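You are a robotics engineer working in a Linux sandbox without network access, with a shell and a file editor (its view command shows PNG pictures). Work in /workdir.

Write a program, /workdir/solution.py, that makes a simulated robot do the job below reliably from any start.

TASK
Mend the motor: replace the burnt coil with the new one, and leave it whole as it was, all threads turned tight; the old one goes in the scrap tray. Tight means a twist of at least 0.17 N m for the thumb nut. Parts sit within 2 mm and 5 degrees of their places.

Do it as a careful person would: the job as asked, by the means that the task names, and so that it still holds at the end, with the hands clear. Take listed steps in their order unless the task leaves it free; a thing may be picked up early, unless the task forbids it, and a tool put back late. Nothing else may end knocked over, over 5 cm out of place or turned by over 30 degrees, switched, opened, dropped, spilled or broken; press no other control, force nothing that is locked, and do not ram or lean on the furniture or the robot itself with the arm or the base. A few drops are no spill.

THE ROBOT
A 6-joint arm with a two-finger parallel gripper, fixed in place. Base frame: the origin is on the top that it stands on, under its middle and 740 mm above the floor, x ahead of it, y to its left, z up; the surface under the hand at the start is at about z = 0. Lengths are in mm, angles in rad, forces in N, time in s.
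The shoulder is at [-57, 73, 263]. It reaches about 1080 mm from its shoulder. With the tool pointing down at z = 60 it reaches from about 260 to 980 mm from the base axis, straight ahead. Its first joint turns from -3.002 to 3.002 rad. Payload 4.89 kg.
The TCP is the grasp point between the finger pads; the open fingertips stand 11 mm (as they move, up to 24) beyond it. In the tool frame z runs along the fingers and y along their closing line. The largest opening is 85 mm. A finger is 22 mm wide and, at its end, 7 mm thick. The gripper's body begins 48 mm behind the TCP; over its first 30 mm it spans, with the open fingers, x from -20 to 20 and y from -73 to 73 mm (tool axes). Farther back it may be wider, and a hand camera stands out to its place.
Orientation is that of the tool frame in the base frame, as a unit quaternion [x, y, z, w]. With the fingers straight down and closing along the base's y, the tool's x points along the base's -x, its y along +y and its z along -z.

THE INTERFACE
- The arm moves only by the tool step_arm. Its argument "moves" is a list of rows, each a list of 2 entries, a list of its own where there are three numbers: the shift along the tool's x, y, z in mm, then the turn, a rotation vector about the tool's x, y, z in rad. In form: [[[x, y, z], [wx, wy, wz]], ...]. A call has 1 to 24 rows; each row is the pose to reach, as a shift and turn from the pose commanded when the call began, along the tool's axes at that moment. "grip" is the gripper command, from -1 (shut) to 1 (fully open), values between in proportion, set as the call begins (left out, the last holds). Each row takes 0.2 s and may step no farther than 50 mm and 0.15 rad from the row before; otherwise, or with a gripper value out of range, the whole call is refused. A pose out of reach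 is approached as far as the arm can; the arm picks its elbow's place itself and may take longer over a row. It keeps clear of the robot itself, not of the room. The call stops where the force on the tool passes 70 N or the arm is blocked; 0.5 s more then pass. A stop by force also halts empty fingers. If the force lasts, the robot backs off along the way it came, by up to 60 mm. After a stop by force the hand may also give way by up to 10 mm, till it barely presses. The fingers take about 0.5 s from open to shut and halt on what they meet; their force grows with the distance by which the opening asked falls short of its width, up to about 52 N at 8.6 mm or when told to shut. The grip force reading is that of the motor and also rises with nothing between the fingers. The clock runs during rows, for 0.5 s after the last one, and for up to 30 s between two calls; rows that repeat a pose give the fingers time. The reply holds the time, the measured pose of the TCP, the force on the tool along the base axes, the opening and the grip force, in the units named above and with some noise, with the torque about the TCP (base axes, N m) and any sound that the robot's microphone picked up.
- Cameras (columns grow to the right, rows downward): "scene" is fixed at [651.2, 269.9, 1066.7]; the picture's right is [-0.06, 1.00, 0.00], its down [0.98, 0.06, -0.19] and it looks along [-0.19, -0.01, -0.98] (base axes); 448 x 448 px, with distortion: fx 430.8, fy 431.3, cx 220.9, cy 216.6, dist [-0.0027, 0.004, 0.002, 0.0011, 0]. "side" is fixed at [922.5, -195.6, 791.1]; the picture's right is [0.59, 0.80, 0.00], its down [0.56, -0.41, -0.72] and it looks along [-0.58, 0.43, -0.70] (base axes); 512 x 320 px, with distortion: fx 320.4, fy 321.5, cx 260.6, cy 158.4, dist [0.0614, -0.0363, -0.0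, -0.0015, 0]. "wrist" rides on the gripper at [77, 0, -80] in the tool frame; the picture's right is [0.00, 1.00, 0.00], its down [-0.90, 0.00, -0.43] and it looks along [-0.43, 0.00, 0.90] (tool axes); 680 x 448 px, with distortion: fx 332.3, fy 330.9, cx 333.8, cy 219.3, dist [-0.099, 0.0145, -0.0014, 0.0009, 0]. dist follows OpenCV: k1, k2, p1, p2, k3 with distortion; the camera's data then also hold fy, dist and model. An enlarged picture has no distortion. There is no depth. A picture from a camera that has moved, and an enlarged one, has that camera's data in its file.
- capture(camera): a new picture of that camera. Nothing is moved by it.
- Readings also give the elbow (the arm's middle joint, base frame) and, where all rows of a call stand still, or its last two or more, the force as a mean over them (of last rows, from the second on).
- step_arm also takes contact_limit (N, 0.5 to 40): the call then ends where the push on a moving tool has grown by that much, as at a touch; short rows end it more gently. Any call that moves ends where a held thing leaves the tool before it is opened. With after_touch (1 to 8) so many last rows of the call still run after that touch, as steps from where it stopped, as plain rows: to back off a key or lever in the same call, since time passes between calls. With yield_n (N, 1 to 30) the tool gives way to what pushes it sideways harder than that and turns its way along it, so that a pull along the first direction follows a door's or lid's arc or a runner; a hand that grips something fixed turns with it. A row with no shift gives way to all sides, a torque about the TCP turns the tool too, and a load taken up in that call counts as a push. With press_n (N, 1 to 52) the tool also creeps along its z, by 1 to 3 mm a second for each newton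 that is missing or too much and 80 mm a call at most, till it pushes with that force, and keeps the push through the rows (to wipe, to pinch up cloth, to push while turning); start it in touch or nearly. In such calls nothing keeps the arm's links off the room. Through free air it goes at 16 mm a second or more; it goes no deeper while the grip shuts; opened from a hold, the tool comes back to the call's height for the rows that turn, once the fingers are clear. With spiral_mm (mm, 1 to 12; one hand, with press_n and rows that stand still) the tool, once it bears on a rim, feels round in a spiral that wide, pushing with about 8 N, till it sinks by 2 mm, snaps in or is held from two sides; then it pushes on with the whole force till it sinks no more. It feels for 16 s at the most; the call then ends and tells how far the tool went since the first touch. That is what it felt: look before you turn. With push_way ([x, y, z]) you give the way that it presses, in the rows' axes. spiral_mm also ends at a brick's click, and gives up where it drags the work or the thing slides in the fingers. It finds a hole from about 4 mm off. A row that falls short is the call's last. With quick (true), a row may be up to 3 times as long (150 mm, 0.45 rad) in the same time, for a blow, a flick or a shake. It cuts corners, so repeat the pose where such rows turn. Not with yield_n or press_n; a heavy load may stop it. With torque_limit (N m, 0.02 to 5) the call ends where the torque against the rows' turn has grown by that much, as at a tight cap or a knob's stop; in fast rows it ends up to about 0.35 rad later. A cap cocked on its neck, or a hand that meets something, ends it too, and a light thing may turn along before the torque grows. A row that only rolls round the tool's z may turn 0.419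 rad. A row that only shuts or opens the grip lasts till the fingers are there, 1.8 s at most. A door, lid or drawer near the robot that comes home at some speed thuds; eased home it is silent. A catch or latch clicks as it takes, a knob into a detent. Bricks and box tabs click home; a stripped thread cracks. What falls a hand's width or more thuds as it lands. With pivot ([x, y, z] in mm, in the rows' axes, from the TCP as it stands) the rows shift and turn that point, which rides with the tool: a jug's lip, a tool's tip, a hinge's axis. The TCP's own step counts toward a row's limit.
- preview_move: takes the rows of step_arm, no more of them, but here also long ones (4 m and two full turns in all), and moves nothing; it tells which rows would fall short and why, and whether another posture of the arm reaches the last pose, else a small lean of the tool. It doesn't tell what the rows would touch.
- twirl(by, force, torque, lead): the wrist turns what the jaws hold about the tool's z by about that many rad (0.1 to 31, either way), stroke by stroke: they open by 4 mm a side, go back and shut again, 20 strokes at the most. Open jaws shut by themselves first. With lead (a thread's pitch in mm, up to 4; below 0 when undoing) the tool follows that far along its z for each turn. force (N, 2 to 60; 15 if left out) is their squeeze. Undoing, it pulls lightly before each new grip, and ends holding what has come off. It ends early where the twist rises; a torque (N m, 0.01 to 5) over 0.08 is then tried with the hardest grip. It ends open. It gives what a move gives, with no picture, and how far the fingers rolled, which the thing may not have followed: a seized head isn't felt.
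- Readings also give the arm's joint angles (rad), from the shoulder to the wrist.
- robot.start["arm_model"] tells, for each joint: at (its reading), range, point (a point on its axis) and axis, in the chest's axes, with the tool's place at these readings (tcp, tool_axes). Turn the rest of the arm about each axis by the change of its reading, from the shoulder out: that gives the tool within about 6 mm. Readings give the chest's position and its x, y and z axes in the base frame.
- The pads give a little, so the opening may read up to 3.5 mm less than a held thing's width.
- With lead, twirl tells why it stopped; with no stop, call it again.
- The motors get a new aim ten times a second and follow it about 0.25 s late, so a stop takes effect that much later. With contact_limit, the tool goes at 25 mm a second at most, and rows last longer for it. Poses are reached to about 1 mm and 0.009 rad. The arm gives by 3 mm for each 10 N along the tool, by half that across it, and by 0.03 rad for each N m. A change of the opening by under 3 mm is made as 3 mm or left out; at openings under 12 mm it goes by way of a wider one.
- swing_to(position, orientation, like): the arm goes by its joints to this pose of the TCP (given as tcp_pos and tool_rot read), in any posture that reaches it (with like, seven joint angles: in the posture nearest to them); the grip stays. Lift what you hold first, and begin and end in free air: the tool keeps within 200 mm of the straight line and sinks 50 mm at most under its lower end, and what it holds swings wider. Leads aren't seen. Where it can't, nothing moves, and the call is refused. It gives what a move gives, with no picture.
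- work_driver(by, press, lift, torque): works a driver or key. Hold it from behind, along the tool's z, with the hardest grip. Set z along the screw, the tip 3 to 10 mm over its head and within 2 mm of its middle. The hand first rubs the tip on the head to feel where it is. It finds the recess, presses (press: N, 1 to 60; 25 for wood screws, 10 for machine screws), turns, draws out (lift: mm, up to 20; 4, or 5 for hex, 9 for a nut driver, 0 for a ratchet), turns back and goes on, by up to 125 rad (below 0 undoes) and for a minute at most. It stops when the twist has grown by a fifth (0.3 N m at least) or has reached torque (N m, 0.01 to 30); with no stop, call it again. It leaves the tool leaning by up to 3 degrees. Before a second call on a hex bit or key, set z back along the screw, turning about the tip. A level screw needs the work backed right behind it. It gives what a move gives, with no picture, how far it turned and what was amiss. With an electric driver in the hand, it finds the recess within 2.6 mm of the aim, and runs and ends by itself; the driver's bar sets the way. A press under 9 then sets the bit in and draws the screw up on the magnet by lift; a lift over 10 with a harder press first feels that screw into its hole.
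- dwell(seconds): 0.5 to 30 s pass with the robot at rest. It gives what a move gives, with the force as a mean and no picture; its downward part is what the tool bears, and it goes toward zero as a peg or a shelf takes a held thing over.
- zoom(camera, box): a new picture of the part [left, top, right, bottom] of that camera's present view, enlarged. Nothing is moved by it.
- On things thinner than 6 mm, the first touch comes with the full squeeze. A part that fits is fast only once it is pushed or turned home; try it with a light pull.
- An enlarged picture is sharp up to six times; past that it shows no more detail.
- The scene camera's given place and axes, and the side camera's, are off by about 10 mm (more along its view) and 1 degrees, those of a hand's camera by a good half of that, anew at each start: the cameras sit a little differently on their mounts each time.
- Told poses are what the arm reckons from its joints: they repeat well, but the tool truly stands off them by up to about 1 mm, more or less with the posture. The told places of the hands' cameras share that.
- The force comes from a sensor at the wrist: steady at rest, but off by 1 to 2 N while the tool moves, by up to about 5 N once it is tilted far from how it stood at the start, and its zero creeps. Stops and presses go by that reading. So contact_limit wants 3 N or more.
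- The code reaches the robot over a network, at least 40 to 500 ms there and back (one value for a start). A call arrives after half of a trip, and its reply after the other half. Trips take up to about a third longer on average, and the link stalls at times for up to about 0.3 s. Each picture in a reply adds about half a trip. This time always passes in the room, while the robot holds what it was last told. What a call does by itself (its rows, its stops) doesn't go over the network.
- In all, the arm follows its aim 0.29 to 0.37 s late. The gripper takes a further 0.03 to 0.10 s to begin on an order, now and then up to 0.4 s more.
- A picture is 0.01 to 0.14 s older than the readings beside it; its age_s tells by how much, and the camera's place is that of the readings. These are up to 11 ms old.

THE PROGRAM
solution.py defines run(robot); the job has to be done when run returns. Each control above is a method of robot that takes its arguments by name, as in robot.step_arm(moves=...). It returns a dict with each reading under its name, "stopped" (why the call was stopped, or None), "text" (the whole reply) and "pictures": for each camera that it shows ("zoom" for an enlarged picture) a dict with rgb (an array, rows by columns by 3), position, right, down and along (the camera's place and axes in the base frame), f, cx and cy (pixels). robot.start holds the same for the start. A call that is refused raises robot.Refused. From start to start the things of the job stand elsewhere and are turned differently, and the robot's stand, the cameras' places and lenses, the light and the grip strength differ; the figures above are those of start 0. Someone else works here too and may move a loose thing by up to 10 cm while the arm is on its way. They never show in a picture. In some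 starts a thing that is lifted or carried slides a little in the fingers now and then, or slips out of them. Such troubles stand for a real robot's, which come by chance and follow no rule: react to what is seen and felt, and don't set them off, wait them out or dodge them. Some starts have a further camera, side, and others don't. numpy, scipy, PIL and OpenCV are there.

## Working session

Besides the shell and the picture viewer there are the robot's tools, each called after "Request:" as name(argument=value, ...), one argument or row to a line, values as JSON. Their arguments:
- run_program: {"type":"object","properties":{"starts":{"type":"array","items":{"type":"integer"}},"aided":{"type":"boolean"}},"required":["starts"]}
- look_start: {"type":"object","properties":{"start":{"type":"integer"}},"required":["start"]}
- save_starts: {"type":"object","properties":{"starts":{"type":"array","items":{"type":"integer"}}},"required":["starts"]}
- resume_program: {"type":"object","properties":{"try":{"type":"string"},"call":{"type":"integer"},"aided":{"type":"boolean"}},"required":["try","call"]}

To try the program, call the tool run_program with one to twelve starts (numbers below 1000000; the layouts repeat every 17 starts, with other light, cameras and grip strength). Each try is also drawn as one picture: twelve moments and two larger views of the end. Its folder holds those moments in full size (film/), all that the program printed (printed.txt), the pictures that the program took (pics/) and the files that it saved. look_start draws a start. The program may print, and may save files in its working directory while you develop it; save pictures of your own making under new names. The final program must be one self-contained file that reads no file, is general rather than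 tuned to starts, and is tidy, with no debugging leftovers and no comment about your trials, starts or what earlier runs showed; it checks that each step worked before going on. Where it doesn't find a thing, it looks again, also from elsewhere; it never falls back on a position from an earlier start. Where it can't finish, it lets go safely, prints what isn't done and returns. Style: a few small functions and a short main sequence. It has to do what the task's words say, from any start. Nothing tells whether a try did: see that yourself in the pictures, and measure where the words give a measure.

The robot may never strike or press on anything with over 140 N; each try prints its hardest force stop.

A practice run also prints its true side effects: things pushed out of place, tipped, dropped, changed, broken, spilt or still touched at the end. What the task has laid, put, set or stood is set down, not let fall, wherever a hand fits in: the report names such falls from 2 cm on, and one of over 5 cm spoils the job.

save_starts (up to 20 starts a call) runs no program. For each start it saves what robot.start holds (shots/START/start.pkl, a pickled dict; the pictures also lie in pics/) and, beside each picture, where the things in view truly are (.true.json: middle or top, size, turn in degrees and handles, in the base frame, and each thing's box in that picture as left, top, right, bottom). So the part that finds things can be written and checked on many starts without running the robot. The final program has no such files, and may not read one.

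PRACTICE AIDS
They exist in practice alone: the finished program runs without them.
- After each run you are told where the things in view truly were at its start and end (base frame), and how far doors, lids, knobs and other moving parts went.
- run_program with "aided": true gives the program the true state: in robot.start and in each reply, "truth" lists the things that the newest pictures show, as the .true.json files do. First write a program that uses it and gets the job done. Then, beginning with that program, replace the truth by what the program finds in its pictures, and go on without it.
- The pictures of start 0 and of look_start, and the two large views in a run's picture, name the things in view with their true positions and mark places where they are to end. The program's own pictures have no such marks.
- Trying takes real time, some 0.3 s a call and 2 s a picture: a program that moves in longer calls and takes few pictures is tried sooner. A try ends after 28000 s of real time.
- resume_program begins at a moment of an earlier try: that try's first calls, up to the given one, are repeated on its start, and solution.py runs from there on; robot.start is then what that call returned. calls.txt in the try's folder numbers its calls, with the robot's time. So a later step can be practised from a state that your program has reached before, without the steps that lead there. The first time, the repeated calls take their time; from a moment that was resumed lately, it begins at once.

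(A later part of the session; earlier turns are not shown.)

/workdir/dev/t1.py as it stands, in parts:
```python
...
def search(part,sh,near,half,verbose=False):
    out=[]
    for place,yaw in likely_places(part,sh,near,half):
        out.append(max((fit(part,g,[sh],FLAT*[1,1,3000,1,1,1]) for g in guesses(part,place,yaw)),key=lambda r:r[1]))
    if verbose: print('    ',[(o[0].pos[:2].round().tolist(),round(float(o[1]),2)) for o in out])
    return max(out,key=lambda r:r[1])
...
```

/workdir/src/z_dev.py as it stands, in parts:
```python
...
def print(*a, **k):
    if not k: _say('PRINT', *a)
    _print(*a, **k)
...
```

Request:
run_program(
  starts=[0,1,2,3,4,5,6,7,8,9,10,12],
  aided=true,
)

```text
start 0: the program ran to its end; ended at 1368 s after 711 calls; force stops 0; side effects: none; picture: runs/052_start0/film.png
truly, at the start (base frame, mm): new coil middle [461.0, 218.0, 20.0], turned 20.0 degrees; motor cover middle [300.0, 200.0, 81.0], turned 0.0 degrees; thumb nut middle [254.0, 200.0, 93.0], turned 0.0 degrees; thumb nut middle [346.0, 200.0, 93.0], turned 0.0 degrees; fan propeller middle [299.0, 214.0, 134.0], turned 0.0 degrees; burnt coil middle [300.0, 200.0, 58.0], turned 0.0 degrees; motor scrap top [699.0, 188.0, 4.0], turned -34.0 degrees; fan motor leaflet middle [252.0, 496.0, 133.0], turned -10.0 degrees
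truly, at the end (base frame, mm): motor rotor middle [300.0, 200.0, 86.0], turned 0.0 degrees; new coil middle [300.0, 200.0, 58.0], turned 20.0 degrees; motor cover middle [300.0, 200.0, 81.0], turned 0.0 degrees; thumb nut middle [254.0, 200.0, 93.0], turned -116.0 degrees; thumb nut middle [346.0, 200.0, 93.0], turned -119.0 degrees; fan propeller middle [383.0, 35.0, 18.0], turned 1.0 degrees; burnt coil middle [699.0, 188.0, 24.0], turned 0.0 degrees; motor scrap top [699.0, 188.0, 4.0], turned -34.0 degrees; rotor stand middle [490.0, 310.0, 8.0], turned 0.0 degrees; fan motor leaflet middle [252.0, 496.0, 133.0], turned -10.0 degrees; pivot block middle [160.0, -120.0, 15.0], turned -14.0 degrees
Trouble: the thumb nut slipped out of the fingers.
rounds 0.15/0.29 0.14/0.59 0.35/0.11 0.24/0.12 0.44/0.56 0.43/0.21 0.44/0.08 0.43/0.11
CURVE 254.0 -0.2 gf 52.0 peak 0.34 13 -16 -15 -17 -12 -7 | 0.0/0 cover [300.0, 200.0, 81.0]:0.0/0 b nut [254.0, 200.0, 93.0]:-116.0/0 b nut [346.0, 200.0, 93.0]:-130.0/0
CURVE 346.0 -0.2 gf 52.0 peak 0.38 2 -13 -19 -20 -18 -18 | 0.0/0 cover [300.0, 200.0, 81.0]:0.0/0 b nut [254.0, 200.0, 93.0]:-116.0/0 b nut [346.0, 200.0, 93.0]:-119.0/0
The motor is mended.

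start 1: the program ran to its end; ended at 1376 s after 731 calls; force stops 0; side effects: none; picture: runs/052_start1/film.png
truly, at the start (base frame, mm): new coil middle [619.0, 125.0, 20.0], turned -139.0 degrees; motor cover middle [400.0, 200.0, 81.0], turned 0.0 degrees; thumb nut middle [354.0, 200.0, 93.0], turned 0.0 degrees; thumb nut middle [446.0, 200.0, 93.0], turned 0.0 degrees; fan propeller middle [399.0, 214.0, 134.0], turned 0.0 degrees; burnt coil middle [400.0, 200.0, 58.0], turned 0.0 degrees; motor scrap top [782.0, 161.0, 4.0], turned 13.0 degrees; pivot block middle [260.0, -120.0, 15.0], turned -14.0 degrees
truly, at the end (base frame, mm): motor rotor middle [400.0, 200.0, 86.0], turned 0.0 degrees; new coil middle [400.0, 200.0, 58.0], turned -139.0 degrees; motor cover middle [400.0, 200.0, 81.0], turned 0.0 degrees; thumb nut middle [354.0, 200.0, 93.0], turned -122.0 degrees; thumb nut middle [446.0, 200.0, 93.0], turned -170.0 degrees; fan propeller middle [424.0, 24.0, 18.0], turned 0.0 degrees; burnt coil middle [783.0, 161.0, 24.0], turned 0.0 degrees; motor scrap top [782.0, 161.0, 4.0], turned 13.0 degrees; rotor stand middle [590.0, 310.0, 8.0], turned 0.0 degrees; fan motor leaflet middle [473.0, 495.0, 133.0], turned 0.0 degrees; pivot block middle [260.0, -120.0, 15.0], turned -14.0 degrees; scrap tray middle [782.0, 161.0, 13.0], turned 13.0 degrees
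Trouble: the thumb nut slipped out of the fingers.
rounds 0.16/0.29 0.14/0.59 0.36/0.06 0.23/0.11 0.47/0.03 0.42/0.21 0.42/0.66 0.44/0.13 0.43/0.09 0.42/0.09
CURVE 354.0 -0.2 gf 50.3 peak 0.38 -3 -8 -12 -11 -17 -16 | 39.0/0 cover [400.0, 200.0, 81.0]:0.0/0 b nut [354.0, 200.0, 93.0]:-122.0/0 b nut [446.0, 200.0, 93.0]:180.0/0
CURVE 446.0 -0.2 gf 49.9 peak 0.42 1 -8 -23 -14 -14 -22 | 9.0/0 cover [400.0, 200.0, 81.0]:0.0/0 b nut [354.0, 200.0, 93.0]:-122.0/0 b nut [446.0, 200.0, 93.0]:-170.0/0
The motor is mended.

start 2: the program ran to its end; ended at 1181 s after 705 calls; force stops 1, the hardest at 70 N; side effects: none; picture: runs/052_start2/film.png
truly, at the start (base frame, mm): new coil middle [558.0, 229.0, 20.0], turned 166.0 degrees; motor cover middle [400.0, 200.0, 81.0], turned 0.0 degrees; thumb nut middle [354.0, 200.0, 93.0], turned 0.0 degrees; thumb nut middle [446.0, 200.0, 93.0], turned 0.0 degrees; fan propeller middle [399.0, 214.0, 134.0], turned 0.0 degrees; burnt coil middle [400.0, 200.0, 58.0], turned 0.0 degrees; motor scrap top [695.0, 152.0, 4.0], turned 11.0 degrees; rotor stand middle [590.0, 310.0, 8.0], turned 0.0 degrees
truly, at the end (base frame, mm): motor rotor middle [400.0, 200.0, 86.0], turned 0.0 degrees; new coil middle [400.0, 200.0, 58.0], turned 166.0 degrees; motor cover middle [400.0, 200.0, 81.0], turned 1.0 degrees; thumb nut middle [354.0, 200.0, 93.0], turned 167.0 degrees; thumb nut middle [446.0, 200.0, 93.0], turned -134.0 degrees; fan propeller middle [450.0, 29.0, 18.0], turned -4.0 degrees; burnt coil middle [696.0, 153.0, 24.0], turned 0.0 degrees; motor scrap top [695.0, 152.0, 4.0], turned 11.0 degrees; rotor stand middle [590.0, 310.0, 8.0], turned 0.0 degrees; fan motor leaflet middle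 [333.0, 497.0, 133.0], turned 14.0 degrees; scrap tray middle [695.0, 152.0, 13.0], turned 11.0 degrees; pivot block middle [260.0, -120.0, 15.0], turned -14.0 degrees
Trouble: the thumb nut slipped out of the fingers.
rounds 0.15/0.51 0.15/0.87 0.32/0.11 0.22/0.12 0.44/0.11 0.45/0.21 0.48/0.05 0.43/0.10
CURVE 355.0 -0.2 gf 56.3 peak 0.39 -1 -17 -12 -12 -14 -8 | 66.0/0 cover [400.0, 200.0, 81.0]:1.0/0 b nut [354.0, 200.0, 93.0]:167.0/0 b nut [446.0, 200.0, 93.0]:-145.0/0
CURVE 447.0 -0.2 gf 56.9 peak 0.34 0 -8 -16 -17 -13 -12 | 66.0/0 cover [400.0, 200.0, 81.0]:1.0/0 b nut [354.0, 200.0, 93.0]:167.0/0 b nut [446.0, 200.0, 93.0]:-134.0/0
The motor is mended.

start 3: the program ran to its end; ended at 1208 s after 674 calls; force stops 0; side effects: none; picture: runs/052_start3/film.png
truly, at the start (base frame, mm): new coil middle [528.0, 122.0, 20.0], turned -177.0 degrees; motor cover middle [350.0, 200.0, 81.0], turned 0.0 degrees; thumb nut middle [304.0, 200.0, 93.0], turned 0.0 degrees; thumb nut middle [396.0, 200.0, 93.0], turned 0.0 degrees; fan propeller middle [349.0, 214.0, 134.0], turned 0.0 degrees; burnt coil middle [350.0, 200.0, 58.0], turned 0.0 degrees; motor scrap top [701.0, 248.0, 4.0], turned -13.0 degrees; fan motor leaflet middle [350.0, 522.0, 133.0], turned -8.0 degrees; rotor stand middle [540.0, 310.0, 8.0], turned 0.0 degrees
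truly, at the end (base frame, mm): motor rotor middle [350.0, 200.0, 86.0], turned 0.0 degrees; new coil middle [350.0, 201.0, 58.0], turned -177.0 degrees; motor cover middle [350.0, 200.0, 81.0], turned 0.0 degrees; thumb nut middle [304.0, 200.0, 93.0], turned 6.0 degrees; thumb nut middle [396.0, 200.0, 93.0], turned -151.0 degrees; fan propeller middle [398.0, 30.0, 18.0], turned 0.0 degrees; burnt coil middle [700.0, 249.0, 24.0], turned 3.0 degrees; motor scrap top [701.0, 248.0, 4.0], turned -13.0 degrees; rotor stand middle [540.0, 310.0, 8.0], turned 0.0 degrees; fan motor leaflet middle [350.0, 522.0, 133.0], turned -8.0 degrees; pivot block middle [210.0, -120.0, 15.0], turned -14.0 degrees; scrap tray middle [701.0, 248.0, 13.0], turned -13.0 degrees
Trouble: the cover is not where it was.
rounds 0.19/1.09 0.15/0.62 0.38/0.11 0.23/0.12 0.45/0.03 0.36/0.14
CURVE 304.0 -0.2 gf 49.2 peak 0.22 3 -0 2 1 -1 0 | -177.0/0 cover [350.0, 200.0, 80.0]:0.0/0 b nut [304.0, 200.0, 93.0]:6.0/0 b nut [396.0, 200.0, 93.0]:-162.0/0
CURVE 396.0 -0.2 gf 48.7 peak 0.15 1 -3 2 -4 -2 -3 | -177.0/0 cover [350.0, 200.0, 81.0]:0.0/0 b nut [304.0, 200.0, 93.0]:6.0/0 b nut [396.0, 200.0, 93.0]:-151.0/0
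The motor is mended.

start 4: the program ran to its end; ended at 1120 s after 639 calls; force stops 0; side effects: none; picture: runs/052_start4/film.png
truly, at the start (base frame, mm): new coil middle [616.0, 170.0, 20.0], turned -91.0 degrees; motor cover middle [400.0, 250.0, 81.0], turned 0.0 degrees; thumb nut middle [354.0, 250.0, 93.0], turned 0.0 degrees; thumb nut middle [446.0, 250.0, 93.0], turned 0.0 degrees; fan propeller middle [399.0, 264.0, 134.0], turned 0.0 degrees; burnt coil middle [400.0, 250.0, 58.0], turned 0.0 degrees; motor scrap top [785.0, 293.0, 4.0], turned 8.0 degrees; rotor stand middle [590.0, 360.0, 8.0], turned 0.0 degrees; scrap tray middle [785.0, 293.0, 13.0], turned 8.0 degrees; washer rest middle [760.0, 10.0, 7.0], turned -9.0 degrees
truly, at the end (base frame, mm): motor rotor middle [400.0, 250.0, 86.0], turned 1.0 degrees; new coil middle [400.0, 250.0, 58.0], turned -92.0 degrees; motor cover middle [400.0, 250.0, 81.0], turned -1.0 degrees; thumb nut middle [354.0, 250.0, 93.0], turned -100.0 degrees; thumb nut middle [446.0, 250.0, 93.0], turned -116.0 degrees; fan propeller middle [423.0, 73.0, 18.0], turned -1.0 degrees; burnt coil middle [786.0, 292.0, 24.0], turned 0.0 degrees; motor scrap top [785.0, 293.0, 4.0], turned 8.0 degrees; rotor stand middle [590.0, 360.0, 8.0], turned 0.0 degrees; fan motor leaflet middle [349.0, 547.0, 133.0], turned 6.0 degrees; pivot block middle [260.0, -70.0, 15.0], turned -14.0 degrees; scrap tray middle [785.0, 293.0, 13.0], turned 8.0 degrees
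rounds 0.14/0.49 0.14/0.59 0.34/0.11 0.27/0.11 0.43/0.05 0.44/0.12
CURVE 354.0 -0.2 gf 45.3 peak 0.36 6 -18 -21 -17 -11 -19 | .0/0 cover [400.0, 250.0, 81.0]:-1.0/0 b nut [354.0, 250.0, 93.0]:-100.0/0 b nut [446.0, 250.0, 93.0]:-127.0/0
CURVE 446.0 -0.2 gf 45.1 peak 0.38 1 -10 -11 -13 -17 -11 | .0/0 cover [400.0, 250.0, 81.0]:-1.0/0 b nut [354.0, 250.0, 93.0]:-100.0/0 b nut [446.0, 250.0, 93.0]:-116.0/0
The motor is mended.

start 5: the program ran to its end; ended at 1391 s after 707 calls; force stops 0; side effects: none; picture: runs/052_start5/film.png
truly, at the start (base frame, mm): new coil middle [599.0, 79.0, 20.0], turned -1.0 degrees; motor cover middle [400.0, 250.0, 81.0], turned 0.0 degrees; thumb nut middle [354.0, 250.0, 93.0], turned 0.0 degrees; thumb nut middle [446.0, 250.0, 93.0], turned 0.0 degrees; fan propeller middle [399.0, 264.0, 134.0], turned 0.0 degrees; burnt coil middle [400.0, 250.0, 58.0], turned 0.0 degrees; motor scrap top [595.0, 202.0, 4.0], turned 0.0 degrees; fan motor leaflet middle [282.0, 503.0, 133.0], turned 12.0 degrees
truly, at the end (base frame, mm): motor rotor middle [400.0, 250.0, 86.0], turned 0.0 degrees; new coil middle [400.0, 250.0, 58.0], turned -1.0 degrees; motor cover middle [400.0, 250.0, 81.0], turned 0.0 degrees; thumb nut middle [354.0, 250.0, 93.0], turned -67.0 degrees; thumb nut middle [446.0, 250.0, 93.0], turned -107.0 degrees; fan propeller middle [424.0, 69.0, 18.0], turned 0.0 degrees; burnt coil middle [595.0, 203.0, 24.0], turned 1.0 degrees; motor scrap top [595.0, 202.0, 4.0], turned 0.0 degrees; scrap tray middle [595.0, 202.0, 13.0], turned 0.0 degrees; fan motor leaflet middle [282.0, 503.0, 133.0], turned 12.0 degrees; rotor stand middle [590.0, 360.0, 8.0], turned 0.0 degrees; pivot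 block middle [260.0, -70.0, 15.0], turned -14.0 degrees
Trouble: the thumb nut slipped out of the fingers.
Trouble: the cover slipped out of the fingers.
Trouble: the propeller is not where it was.
rounds 0.15/0.75 0.15/0.69 0.32/0.11 0.28/0.11 0.43/0.09 0.44/0.11
CURVE 355.0 -0.2 gf 51.9 peak 0.41 -3 -14 -8 -14 -9 -2 | -1.0/0 cover [400.0, 250.0, 81.0]:0.0/0 b nut [354.0, 250.0, 93.0]:-67.0/0 b nut [446.0, 250.0, 93.0]:-118.0/0
CURVE 447.0 -0.2 gf 52.5 peak 0.31 -3 -14 -1 -1 -10 -6 | -1.0/0 cover [400.0, 250.0, 81.0]:0.0/0 b nut [354.0, 250.0, 93.0]:-67.0/0 b nut [446.0, 250.0, 93.0]:-107.0/0
The motor is mended.

start 6: the program ran to its end; ended at 1145 s after 704 calls; force stops 0; side effects: none; picture: runs/052_start6/film.png
truly, at the start (base frame, mm): new coil middle [616.0, 134.0, 20.0], turned 125.0 degrees; motor cover middle [450.0, 150.0, 81.0], turned 0.0 degrees; thumb nut middle [404.0, 150.0, 93.0], turned 0.0 degrees; thumb nut middle [496.0, 150.0, 93.0], turned 0.0 degrees; fan propeller middle [449.0, 164.0, 134.0], turned 0.0 degrees; burnt coil middle [450.0, 150.0, 58.0], turned 0.0 degrees; motor scrap top [799.0, 277.0, 4.0], turned -11.0 degrees; fan motor leaflet middle [364.0, 459.0, 133.0], turned -13.0 degrees
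truly, at the end (base frame, mm): motor rotor middle [450.0, 150.0, 86.0], turned 1.0 degrees; new coil middle [450.0, 151.0, 58.0], turned 128.0 degrees; motor cover middle [450.0, 150.0, 81.0], turned 0.0 degrees; thumb nut middle [404.0, 150.0, 93.0], turned -118.0 degrees; thumb nut middle [496.0, 150.0, 93.0], turned -96.0 degrees; fan propeller middle [499.0, -21.0, 18.0], turned 0.0 degrees; burnt coil middle [799.0, 277.0, 24.0], turned 1.0 degrees; motor scrap top [799.0, 277.0, 4.0], turned -11.0 degrees; rotor stand middle [640.0, 260.0, 8.0], turned 0.0 degrees; fan motor leaflet middle [364.0, 459.0, 133.0], turned -13.0 degrees; pivot block middle [310.0, -170.0, 15.0], turned -14.0 degrees; scrap tray middle [799.0, 277.0, 13.0], turned -11.0 degrees
rounds 0.14/0.72 0.16/0.47 0.33/0.11 0.28/0.12 0.44/0.09 0.44/0.71 0.45/0.14 0.42/0.13
CURVE 403.0 -0.2 gf 43.6 peak 0.27 -3 -8 -5 -5 1 -4 | 8.0/0 cover [450.0, 150.0, 81.0]:0.0/0 b nut [404.0, 150.0, 93.0]:-119.0/0 b nut [496.0, 150.0, 93.0]:-107.0/0
CURVE 495.0 -0.2 gf 43.9 peak 0.18 2 2 2 -12 -0 -4 | 28.0/0 cover [450.0, 150.0, 81.0]:0.0/0 b nut [404.0, 150.0, 93.0]:-118.0/0 b nut [496.0, 150.0, 93.0]:-96.0/0
The motor is mended.

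start 7: the program ran to its end; ended at 1141 s after 657 calls; force stops 0; side effects: none; picture: runs/052_start7/film.png
truly, at the start (base frame, mm): new coil middle [532.0, 238.0, 20.0], turned 112.0 degrees; motor cover middle [450.0, 100.0, 81.0], turned 0.0 degrees; thumb nut middle [404.0, 100.0, 93.0], turned 0.0 degrees; thumb nut middle [496.0, 100.0, 93.0], turned 0.0 degrees; fan propeller middle [449.0, 114.0, 134.0], turned 0.0 degrees; burnt coil middle [450.0, 100.0, 58.0], turned 0.0 degrees; motor scrap top [752.0, 57.0, 4.0], turned -7.0 degrees; fan motor leaflet middle [452.0, 401.0, 133.0], turned -3.0 degrees
truly, at the end (base frame, mm): motor rotor middle [450.0, 100.0, 86.0], turned 0.0 degrees; new coil middle [450.0, 100.0, 58.0], turned -158.0 degrees; motor cover middle [450.0, 100.0, 81.0], turned 0.0 degrees; thumb nut middle [404.0, 100.0, 93.0], turned -101.0 degrees; thumb nut middle [496.0, 100.0, 93.0], turned -149.0 degrees; fan propeller middle [474.0, -77.0, 18.0], turned 1.0 degrees; burnt coil middle [753.0, 57.0, 24.0], turned 0.0 degrees; motor scrap top [752.0, 57.0, 4.0], turned -7.0 degrees; rotor stand middle [640.0, 210.0, 8.0], turned 0.0 degrees; fan motor leaflet middle [452.0, 401.0, 133.0], turned -3.0 degrees; scrap tray middle [752.0, 57.0, 13.0], turned -7.0 degrees; pivot block middle [310.0, -220.0, 15.0], turned -14.0 degrees
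rounds 0.16/0.54 0.15/0.62 0.29/0.11 0.31/0.11 0.42/0.06 0.43/0.10
CURVE 404.0 -0.2 gf 50.7 peak 0.20 -2 -7 3 3 -1 4 | 8.0/0 cover [450.0, 100.0, 81.0]:0.0/0 b nut [404.0, 100.0, 93.0]:-102.0/0 b nut [496.0, 100.0, 93.0]:-160.0/0
CURVE 496.0 -0.2 gf 51.1 peak 0.13 7 3 6 7 6 3 | 8.0/0 cover [450.0, 100.0, 81.0]:0.0/0 b nut [404.0, 100.0, 93.0]:-101.0/0 b nut [496.0, 100.0, 93.0]:-149.0/0
The motor is mended.

start 8: the program ran to its end; ended at 1294 s after 642 calls; force stops 0; side effects: none; picture: runs/052_start8/film.png
truly, at the start (base frame, mm): new coil middle [471.0, 21.0, 20.0], turned -139.0 degrees; motor cover middle [350.0, 150.0, 81.0], turned 0.0 degrees; thumb nut middle [304.0, 150.0, 93.0], turned 0.0 degrees; thumb nut middle [396.0, 150.0, 93.0], turned 0.0 degrees; fan propeller middle [349.0, 164.0, 134.0], turned 0.0 degrees; burnt coil middle [350.0, 150.0, 58.0], turned 0.0 degrees; motor scrap top [699.0, 227.0, 4.0], turned 37.0 degrees
truly, at the end (base frame, mm): motor rotor middle [350.0, 150.0, 86.0], turned 0.0 degrees; new coil middle [350.0, 150.0, 58.0], turned -139.0 degrees; motor cover middle [350.0, 150.0, 81.0], turned 0.0 degrees; thumb nut middle [304.0, 150.0, 93.0], turned -26.0 degrees; thumb nut middle [396.0, 150.0, 93.0], turned -62.0 degrees; fan propeller middle [399.0, -21.0, 18.0], turned 0.0 degrees; burnt coil middle [699.0, 229.0, 24.0], turned 0.0 degrees; motor scrap top [699.0, 227.0, 4.0], turned 37.0 degrees; rotor stand middle [540.0, 260.0, 8.0], turned 0.0 degrees; fan motor leaflet middle [377.0, 463.0, 133.0], turned -3.0 degrees; pivot block middle [210.0, -170.0, 15.0], turned -14.0 degrees; scrap tray middle [699.0, 227.0, 13.0], turned 37.0 degrees
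rounds 0.14/0.87 0.16/0.57 0.40/0.11 0.22/0.24 0.43/0.02 0.44/0.04
CURVE 304.0 -0.2 gf 48.5 peak 0.39 4 0 -21 -17 -10 -9 | 139.0/0 cover [350.0, 150.0, 81.0]:0.0/0 b nut [304.0, 150.0, 93.0]:-26.0/0 b nut [396.0, 150.0, 93.0]:-73.0/0
CURVE 396.0 -0.2 gf 49.3 peak 0.30 7 -8 -8 -9 -7 -12 | 139.0/0 cover [350.0, 150.0, 81.0]:0.0/0 b nut [304.0, 150.0, 93.0]:-26.0/0 b nut [396.0, 150.0, 93.0]:-62.0/0
The motor is mended.

start 9: the program ran to its end; ended at 1182 s after 657 calls; force stops 0; side effects: none; picture: runs/052_start9/film.png
truly, at the start (base frame, mm): new coil middle [610.0, 62.0, 20.0], turned 176.0 degrees; motor cover middle [400.0, 200.0, 81.0], turned 0.0 degrees; thumb nut middle [354.0, 200.0, 93.0], turned 0.0 degrees; thumb nut middle [446.0, 200.0, 93.0], turned 0.0 degrees; fan propeller middle [399.0, 214.0, 134.0], turned 0.0 degrees; burnt coil middle [400.0, 200.0, 58.0], turned 0.0 degrees; motor scrap top [784.0, 310.0, 4.0], turned 18.0 degrees; fan motor leaflet middle [396.0, 551.0, 133.0], turned 1.0 degrees
truly, at the end (base frame, mm): motor rotor middle [400.0, 200.0, 86.0], turned 0.0 degrees; new coil middle [400.0, 200.0, 58.0], turned 175.0 degrees; motor cover middle [400.0, 200.0, 81.0], turned 0.0 degrees; thumb nut middle [354.0, 200.0, 93.0], turned -106.0 degrees; thumb nut middle [446.0, 200.0, 93.0], turned -119.0 degrees; fan propeller middle [424.0, 24.0, 18.0], turned 0.0 degrees; burnt coil middle [783.0, 310.0, 24.0], turned 1.0 degrees; motor scrap top [784.0, 310.0, 4.0], turned 18.0 degrees; rotor stand middle [590.0, 310.0, 8.0], turned 0.0 degrees; fan motor leaflet middle [396.0, 551.0, 133.0], turned 1.0 degrees; pivot block middle [260.0, -120.0, 15.0], turned -14.0 degrees
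rounds 0.15/0.54 0.17/0.61 0.36/0.11 0.28/0.11 0.40/0.13 0.42/0.26 0.41/0.05 0.50/0.05
CURVE 354.0 -0.2 gf 60.6 peak 0.40 -5 -13 -14 -15 -19 -8 | 5.0/0 cover [400.0, 200.0, 81.0]:0.0/0 b nut [354.0, 200.0, 93.0]:-106.0/0 b nut [446.0, 200.0, 93.0]:-129.0/0
CURVE 446.0 -0.2 gf 60.3 peak 0.36 7 -15 -14 -16 -10 -16 | 5.0/0 cover [400.0, 200.0, 81.0]:0.0/0 b nut [354.0, 200.0, 93.0]:-106.0/0 b nut [446.0, 200.0, 93.0]:-119.0/0
The motor is mended.

start 10: the program ran to its end; ended at 1329 s after 770 calls; force stops 0; side effects: none; picture: runs/052_start10/film.png
truly, at the start (base frame, mm): new coil middle [682.0, 119.0, 20.0], turned -68.0 degrees; motor cover middle [500.0, 150.0, 81.0], turned 0.0 degrees; thumb nut middle [454.0, 150.0, 93.0], turned 0.0 degrees; thumb nut middle [546.0, 150.0, 93.0], turned 0.0 degrees; fan propeller middle [499.0, 164.0, 134.0], turned 0.0 degrees; burnt coil middle [500.0, 150.0, 58.0], turned 0.0 degrees; motor scrap top [883.0, 229.0, 4.0], turned -18.0 degrees; fan motor leaflet middle [499.0, 453.0, 133.0], turned 8.0 degrees
truly, at the end (base frame, mm): motor rotor middle [500.0, 150.0, 86.0], turned 0.0 degrees; new coil middle [500.0, 150.0, 58.0], turned -75.0 degrees; motor cover middle [500.0, 150.0, 81.0], turned 0.0 degrees; thumb nut middle [454.0, 150.0, 93.0], turned -42.0 degrees; thumb nut middle [546.0, 150.0, 93.0], turned -117.0 degrees; fan propeller middle [549.0, -21.0, 18.0], turned 0.0 degrees; burnt coil middle [884.0, 227.0, 24.0], turned 0.0 degrees; motor scrap top [883.0, 229.0, 4.0], turned -18.0 degrees; rotor stand middle [690.0, 260.0, 8.0], turned 0.0 degrees; fan motor leaflet middle [499.0, 453.0, 133.0], turned 8.0 degrees; pivot block middle [360.0, -170.0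, 15.0], turned -14.0 degrees
Trouble: the new coil slipped out of the fingers.
Trouble: the new coil is not where it was.
Trouble: the new coil slipped out of the fingers.
Trouble: the thumb nut slipped out of the fingers.
rounds 0.16/0.29 0.15/0.56 0.33/0.11 0.25/0.11 0.44/0.03 0.42/0.25 0.46/0.08 0.43/0.08
CURVE 454.0 -0.2 gf 58.9 peak 0.36 6 -9 -16 -14 -10 -16 | 75.0/0 cover [500.0, 150.0, 81.0]:0.0/0 b nut [454.0, 150.0, 93.0]:-42.0/0 b nut [546.0, 150.0, 93.0]:-128.0/0
CURVE 546.0 -0.2 gf 58.5 peak 0.41 -7 -13 -15 -22 -16 -15 | 75.0/0 cover [500.0, 150.0, 81.0]:0.0/0 b nut [454.0, 150.0, 93.0]:-42.0/0 b nut [546.0, 150.0, 93.0]:-117.0/0
The motor is mended.

start 12: the program ran to its end; ended at 1377 s after 701 calls; force stops 0; side effects: none; picture: runs/052_start12/film.png
truly, at the start (base frame, mm): new coil middle [625.0, 271.0, 20.0], turned 59.0 degrees; motor cover middle [450.0, 250.0, 81.0], turned 0.0 degrees; thumb nut middle [404.0, 250.0, 93.0], turned 0.0 degrees; thumb nut middle [496.0, 250.0, 93.0], turned 0.0 degrees; fan propeller middle [449.0, 264.0, 134.0], turned 0.0 degrees; burnt coil middle [450.0, 250.0, 58.0], turned 0.0 degrees; motor scrap top [833.0, 241.0, 4.0], turned 37.0 degrees
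truly, at the end (base frame, mm): motor rotor middle [450.0, 250.0, 86.0], turned 11.0 degrees; new coil middle [450.0, 250.0, 58.0], turned 59.0 degrees; motor cover middle [450.0, 250.0, 81.0], turned 0.0 degrees; thumb nut middle [404.0, 250.0, 93.0], turned -115.0 degrees; thumb nut middle [496.0, 250.0, 93.0], turned -115.0 degrees; fan propeller middle [499.0, 80.0, 18.0], turned 0.0 degrees; burnt coil middle [834.0, 242.0, 24.0], turned 0.0 degrees; motor scrap top [833.0, 241.0, 4.0], turned 37.0 degrees; rotor stand middle [640.0, 360.0, 8.0], turned 0.0 degrees; fan motor leaflet middle [564.0, 566.0, 133.0], turned 6.0 degrees; pivot block middle [310.0, -70.0, 15.0], turned -14.0 degrees; scrap tray middle [833.0, 241.0, 13.0], turned 37.0 degrees
Trouble: the new coil slipped out of the fingers.
Trouble: the propeller does not go into its place.
rounds 0.14/0.73 0.15/0.59 0.31/0.12 0.22/0.12 0.44/0.09 0.45/0.14
CURVE 497.0 -0.2 gf 44.7 peak 0.22 -5 -6 -2 -2 -4 -1 | 9.0/0 cover [450.0, 250.0, 81.0]:0.0/0 b nut [404.0, 250.0, 93.0]:-127.0/0 b nut [496.0, 250.0, 93.0]:-115.0/0
CURVE 405.0 -0.2 gf 44.9 peak 0.18 5 -5 -3 -10 3 2 | 9.0/0 cover [450.0, 250.0, 81.0]:0.0/0 b nut [404.0, 250.0, 93.0]:-115.0/0 b nut [496.0, 250.0, 93.0]:-115.0/0
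The motor is mended.
```

```bash
cd /workdir; python3 - <<'E'
import re
for s in (3,7,12,4,1):
    print('=====',s)
    on=False; cur=[]
    for l in open('runs/052_start%d/log.txt'%s):
        if 'STEP tighten_nuts' in l: on=True
        if not on: continue
        m=re.search(r"step (\d+) (\{.*?\}) .* Tz (\S+) w (\S+)",l)
        if m and m.group(1)=='2' and m.group(2)=='{}' and float(m.group(4))<26: cur.append('%d%s'%(round(100*float(m.group(3))),"'" if float(m.group(4))>23.7 else ''))
        elif ' tighten ' in l or 'CURVE' in l: print(l[:34].strip(),'|',' '.join(cur)); cur=[]
        elif 'press_n' in l or 'heard' in l or 'STEP' in l: print(l[:170].rstrip())
E
```

```text
===== 3
 679.5 #344 STEP tighten_nuts
818.7 #410  tighten 304.0 0.14 [0 | 1' 2' 0' -1' 2' -1' 0' 1' 2' 3' -6' 6' -9' 8' 0' -8' -10' 17' 12' 20' 8' 3' 14' 22' 5' 7' 12' 18' 11' 10' 8' -3' 1' -2' -18' -15 -8 6 20 18 29 29 36 27
862.2 #441  tighten 396.0 0.14 [0 | 1' -2' -9' -5 3 7 -10 8 1 -3 1 -3 14 11 13 10 14 9 -3 13 20 10 23 23 26
878.3 #452  tighten 304.0 0.2 [0. | 33 51 45 35 32
894.4 #463  tighten 396.0 0.2 [0. | 16 19 34 18 35
910.8 #474  tighten 304.0 0.42 [0 | 25 58 40 41 62
928.7 #487  tighten 396.0 0.42 [0 | 42 29 20 46 21 44 49
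 928.7 #487 STEP fit_propeller
 967.0 #510    step 8 {'press_n': 25} [351.1, 201.4, 176.6] j6 0.223 F [-4.7, -1.2, 25.6] Tz -0.01 w 0.0
 969.4 #511    step 8 {'press_n': 38} [350.9, 201.3, 175.5] j6 0.225 F [-9.3, -2.7, 37.8] Tz -0.02 w 0.0  ['heard: snap']
 977.1 #518 STEP scrap_old_coil
 987.4 #526 STEP _experiment
1018.5 #527 STEP remove propeller
1030.8 #533    step 7 {} [350.2, 200.9, 189.8] j6 0.216 F [-0.1, 0.1, -0.4] Tz 0.02 w 33.6  ['heard: pop']
1129.2 #609 PRINT CURVE 304.0 -0.2 | 0 -1 7 -13 -7 23 24 14 -5 -18 11 17 -19 -19 -11 13 11 12 -18 14 0 16 17 -20 11 5 -15 9 -19 12 18 -9 10 13 -18 15 -17 9 14 -2 -16 11 -10 13 -12 -12 -13 4 -5 8 20 -9 -2 15
1207.2 #673 PRINT CURVE 396.0 -0.2 | 7 17 -8 -13 17 5 4 -10 -7 17 -10 -14 10 -10 0 2 -11 -15 -6 15 13 -2 -11 -7 7 13 -1 12 -14 -11 -7 13 1 -12 -3 -1 -4 -5 -8 -2 5 15 -5 -4 2 -11 1 -9 6 5 3 -2 -11
===== 7
 668.7 #348 STEP tighten_nuts
774.3 #392  tighten 404.0 0.14 [0 | 4 4 2 4 5 6 7 1 -3 1 4 2 15 13 9 21 9 14 17 21 15 32
812.2 #423  tighten 496.0 0.14 [0 | 11 -4 7 5 2 8 11 10 3 8 -4 11 6 6 6 16 16 16 12 17 15 18 26 13 28
827.9 #434  tighten 404.0 0.2 [0. | 24 30 13 45 37
842.9 #445  tighten 496.0 0.2 [0. | 32 26 33 31 37
861.8 #459  tighten 404.0 0.42 [0 | 50 30 32 59 29 44 46 57
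876.5 #470  tighten 496.0 0.42 [0 | 39 44 46 47 42
 876.5 #470 STEP fit_propeller
 913.5 #493    step 8 {'press_n': 25} [451.1, 99.9, 176.5] j6 -0.091 F [-3.9, -0.4, 26.6] Tz 0.02 w 0.0
 915.8 #494    step 8 {'press_n': 38} [451.0, 99.7, 175.5] j6 -0.093 F [-5.9, 1.0, 38.1] Tz 0.02 w 0.0  ['heard: snap']
 923.1 #501 STEP scrap_old_coil
 932.3 #509 STEP _experiment
 963.3 #510 STEP remove propeller
 974.4 #516    step 7 {} [449.6, 99.6, 188.4] j6 -0.086 F [0.3, 0.8, -1.0] Tz 0.02 w 33.6  ['heard: pop']
1067.2 #592 PRINT CURVE 404.0 -0.2 | 0 -12 23 23 -12 -15 -5 8 -3 -17 -12 13 9 -17 -13 -1 6 -14 -9 -11 11 18 -14 14 18 19 -6 -10 21 -8 -8 -12 10 20 16 7 -5 -1 -11 11 -10 -13 3 21 19 5 18 5 -5 12 -12 19 9 14
1141.0 #656 PRINT CURVE 496.0 -0.2 | 7 -8 14 17 1 -1 17 17 -6 -9 5 11 -10 -5 19 16 8 -7 9 -12 -2 12 16 19 17 -1 -3 -6 -9 8 16 10 17 17 9 3 12 9 6 -4 16 2 13 5 -8 13 8 -3 6 -5 11 -6 8
===== 12
 699.5 #339 STEP tighten_nuts
826.4 #390  tighten 405.0 0.14 [0 | 3' 3' 3' 3' 3' 3' 3' 4' -4' 8' -3' -5' 9' 0' -5' -6 3 3 12 10 15 1 12 18 15 22 16 12 28
868.6 #420  tighten 497.0 0.14 [0 | 7' 2' -3' 8' -1' 0' -7 4 4 8 7 9 4 8 12 14 7 7 18 7 18 22 25 22
886.0 #431  tighten 405.0 0.2 [0. | 21 22 42 32 45
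902.9 #442  tighten 497.0 0.2 [0. | 12 18 23 33 36
928.1 #459  tighten 405.0 0.42 [0 | 37 46 31 47 37 41 45 57 42 47 54
959.7 #481  tighten 497.0 0.42 [0 | 30 17 44 22 32 32 42 30 36 40 35 51 46 44 54 61
 959.7 #481 STEP fit_propeller
1008.0 #500    step 3 {'press_n': 6, 'spiral_mm': 4} [450.2, 252.2, 165.1] j6 0.309 F [-1.1, -12.3, 4.0] Tz 0.01 w 32.5
1026.9 #502    step 3 {'press_n': 6, 'spiral_mm': 4} [450.1, 252.0, 165.1] j6 0.302 F [-5.3, -4.9, 8.4] Tz -0.02 w 32.5
1045.8 #504    step 3 {'press_n': 6, 'spiral_mm': 4} [448.9, 253.2, 165.4] j6 0.316 F [-0.2, -11.1, 5.7] Tz -0.01 w 32.5
1064.7 #506    step 3 {'press_n': 6, 'spiral_mm': 4} [450.1, 251.2, 165.3] j6 0.307 F [-5.2, 1.0, 8.8] Tz 0.03 w 32.5
1119.1 #537    step 8 {'press_n': 25} [451.6, 250.6, 177.1] j6 0.37 F [-4.6, -0.2, 25.1] Tz 0.02 w 0.0
1121.6 #538    step 8 {'press_n': 38} [451.6, 250.8, 176.3] j6 0.368 F [-10.4, 0.0, 38.9] Tz 0.0 w 0.0  ['heard: snap']
1130.2 #545 STEP scrap_old_coil
1141.5 #553 STEP _experiment
1172.8 #554 STEP remove propeller
1185.8 #560    step 7 {} [450.5, 250.3, 189.1] j6 0.283 F [-0.5, -0.3, -1.2] Tz 0.01 w 33.7  ['heard: pop']
1290.6 #636 PRINT CURVE 497.0 -0.2 | 0 -10 -16 -15 -5 2 5 8 10 -20 -20 -12 9 -5 3 -9 5 -1 -21 -9 5 9 -4 4 -13 16 -11 -10 -7 -7 -4 0 14 3 -14 14 -10 9 -15 -6 10 -18 1 14 -14 -13 10 -5 -13 12 9 6 1 -9
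1376.2 #700 PRINT CURVE 405.0 -0.2 | -3 10 -3 10 5 7 13 15 -13 -8 -7 -11 -5 11 -9 1 4 1 9 6 -14 2 16 -10 -7 -13 -5 -12 -16 -13 -6 -16 -8 10 -4 -3 15 16 6 3 -5 5 5 -8 5 13 1 -3 -9 -11 11 15 16
===== 4
 619.8 #320 STEP tighten_nuts
729.6 #362  tighten 354.0 0.14 [0 | 3 4 2 3 5 7 7 10 -3 6 4 11 17 9 9 10 21 22 14 21
767.0 #392  tighten 446.0 0.14 [0 | 11 8 7 8 8 6 6 6 11 11 5 11 15 14 13 8 12 14 9 9 21 21 17 20
783.1 #403  tighten 354.0 0.2 [0. | 42 31 35 36 38
798.3 #414  tighten 446.0 0.2 [0. | 31 29 13 34 36
818.1 #429  tighten 354.0 0.42 [0 | 30 48 51 42 37 36 41 41 57
847.4 #452  tighten 446.0 0.42 [0 | 36 23 26 46 27 45 42 49 40 32 35 43 40 39 55 45 62
 847.4 #452 STEP fit_propeller
 884.6 #475    step 8 {'press_n': 25} [400.8, 251.1, 176.8] j6 0.314 F [-4.6, -1.4, 26.7] Tz -0.01 w 0.0
 887.0 #476    step 8 {'press_n': 38} [400.7, 250.8, 175.8] j6 0.314 F [-9.8, -2.5, 38.0] Tz 0.0 w 0.0  ['heard: snap']
 894.4 #483 STEP scrap_old_coil
 905.0 #491 STEP _experiment
 935.9 #492 STEP remove propeller
 949.3 #498    step 7 {} [400.8, 249.9, 189.7] j6 0.304 F [-1.0, -0.5, -0.5] Tz -0.01 w 33.7  ['heard: pop']
1043.7 #574 PRINT CURVE 354.0 -0.2 | 0 -9 25 30 -14 14 3 10 2 -25 -11 -4 -17 -32 -2 -19 -22 -20 -31 -8 -28 -34 -4 -27 -23 -6 -19 -35 -15 -7 -30 -5 -18 -10 -23 -14 -47 -23 -34 9 -15 -16 6 8 -8 -43 -30 -2 -4 -21 -24 -26 -19 -10
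1119.8 #638 PRINT CURVE 446.0 -0.2 | -7 9 -8 7 -2 4 -2 11 -35 -23 -18 7 -11 -22 4 -20 8 -45 -10 -5 -9 -15 -29 -6 2 -6 -40 1 -35 10 6 -22 -21 -24 -9 -37 -13 -37 -27 -17 -20 5 -6 -10 -24 -10 6 -8 -29 -20 1 -10 -12
===== 1
 717.0 #344 STEP tighten_nuts
821.8 #378  tighten 354.0 0.14 [0 | 0' 7' 13' 16' 6' 9' 9' 6' 27' 12' 28' 36'
864.5 #408  tighten 446.0 0.14 [0 | 11 -5 -3 7 6 11 11 8 2 5 10 11 -3 8 14 4 2 6 18 15 20 13 23 17
882.0 #419  tighten 354.0 0.2 [0. | 34' 33' 34' 40' 48'
900.0 #430  tighten 446.0 0.2 [0. | 13 30 31 19 33
917.4 #441  tighten 354.0 0.42 [0 | 48' 46' 50' 49' 46'
949.5 #463  tighten 446.0 0.42 [0 | 32 14 36 19 25 44 24 49 47 32 30 47 50 36 45 60
1001.9 #500  tighten 354.0 0.42 [0 | 44' 31' 41' 38' 36' 25' 30' 28' 26' 26' 23' 19' 13' 15' 11' 8' 8' 5' -4' -4' -10 -14 1 18 16 46 44 57 54 50 63
1028.2 #517  tighten 446.0 0.42 [0 | -15 -16 8 21 41 34 49 45 56 46 58
1048.2 #530  tighten 354.0 0.42 [0 | 14 30 44 47 65 56 52
1069.6 #544  tighten 446.0 0.42 [0 | 8 20 43 48 58 49 51 60
1069.6 #544 STEP fit_propeller
1110.4 #567    step 8 {'press_n': 25} [401.2, 200.6, 176.7] j6 0.201 F [-2.0, -0.5, 25.4] Tz 0.01 w 0.0
1112.9 #568    step 8 {'press_n': 38} [400.8, 200.6, 175.8] j6 0.202 F [-5.3, -1.6, 38.9] Tz 0.0 w 0.0  ['heard: snap']
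1121.4 #575 STEP scrap_old_coil
1132.8 #583 STEP _experiment
1164.2 #584 STEP remove propeller
1176.6 #590    step 7 {} [400.0, 200.4, 188.6] j6 0.185 F [1.1, 0.4, 0.0] Tz -0.01 w 33.6  ['heard: pop']
1285.9 #666 PRINT CURVE 354.0 -0.2 | -1 -5 -19 15 -2 10 -10 8 -14 -45 -12 -24 2 -4 -10 1 -14 4 -27 -16 -8 -9 -27 -6 -30 9 -4 -34 -17 -29 -25 3 -6 4 3 -10 -34 -3 -31 -31 -14 -29 5 -26 4 -48 -35 5 -37 4 -14 -26 9 -30
1375.6 #730 PRINT CURVE 446.0 -0.2 | 1 -4 10 -2 -6 11 6 1 -36 -4 -20 0 -7 -14 1 3 -15 -57 -41 -32 -10 -19 -21 -16 -9 -25 -12 -30 -14 -23 -6 -21 -6 -3 2 -39 -39 2 -28 -1 -24 3 2 -20 -51 -29 -26 -11 -4 -29 -26 -18 -28
```

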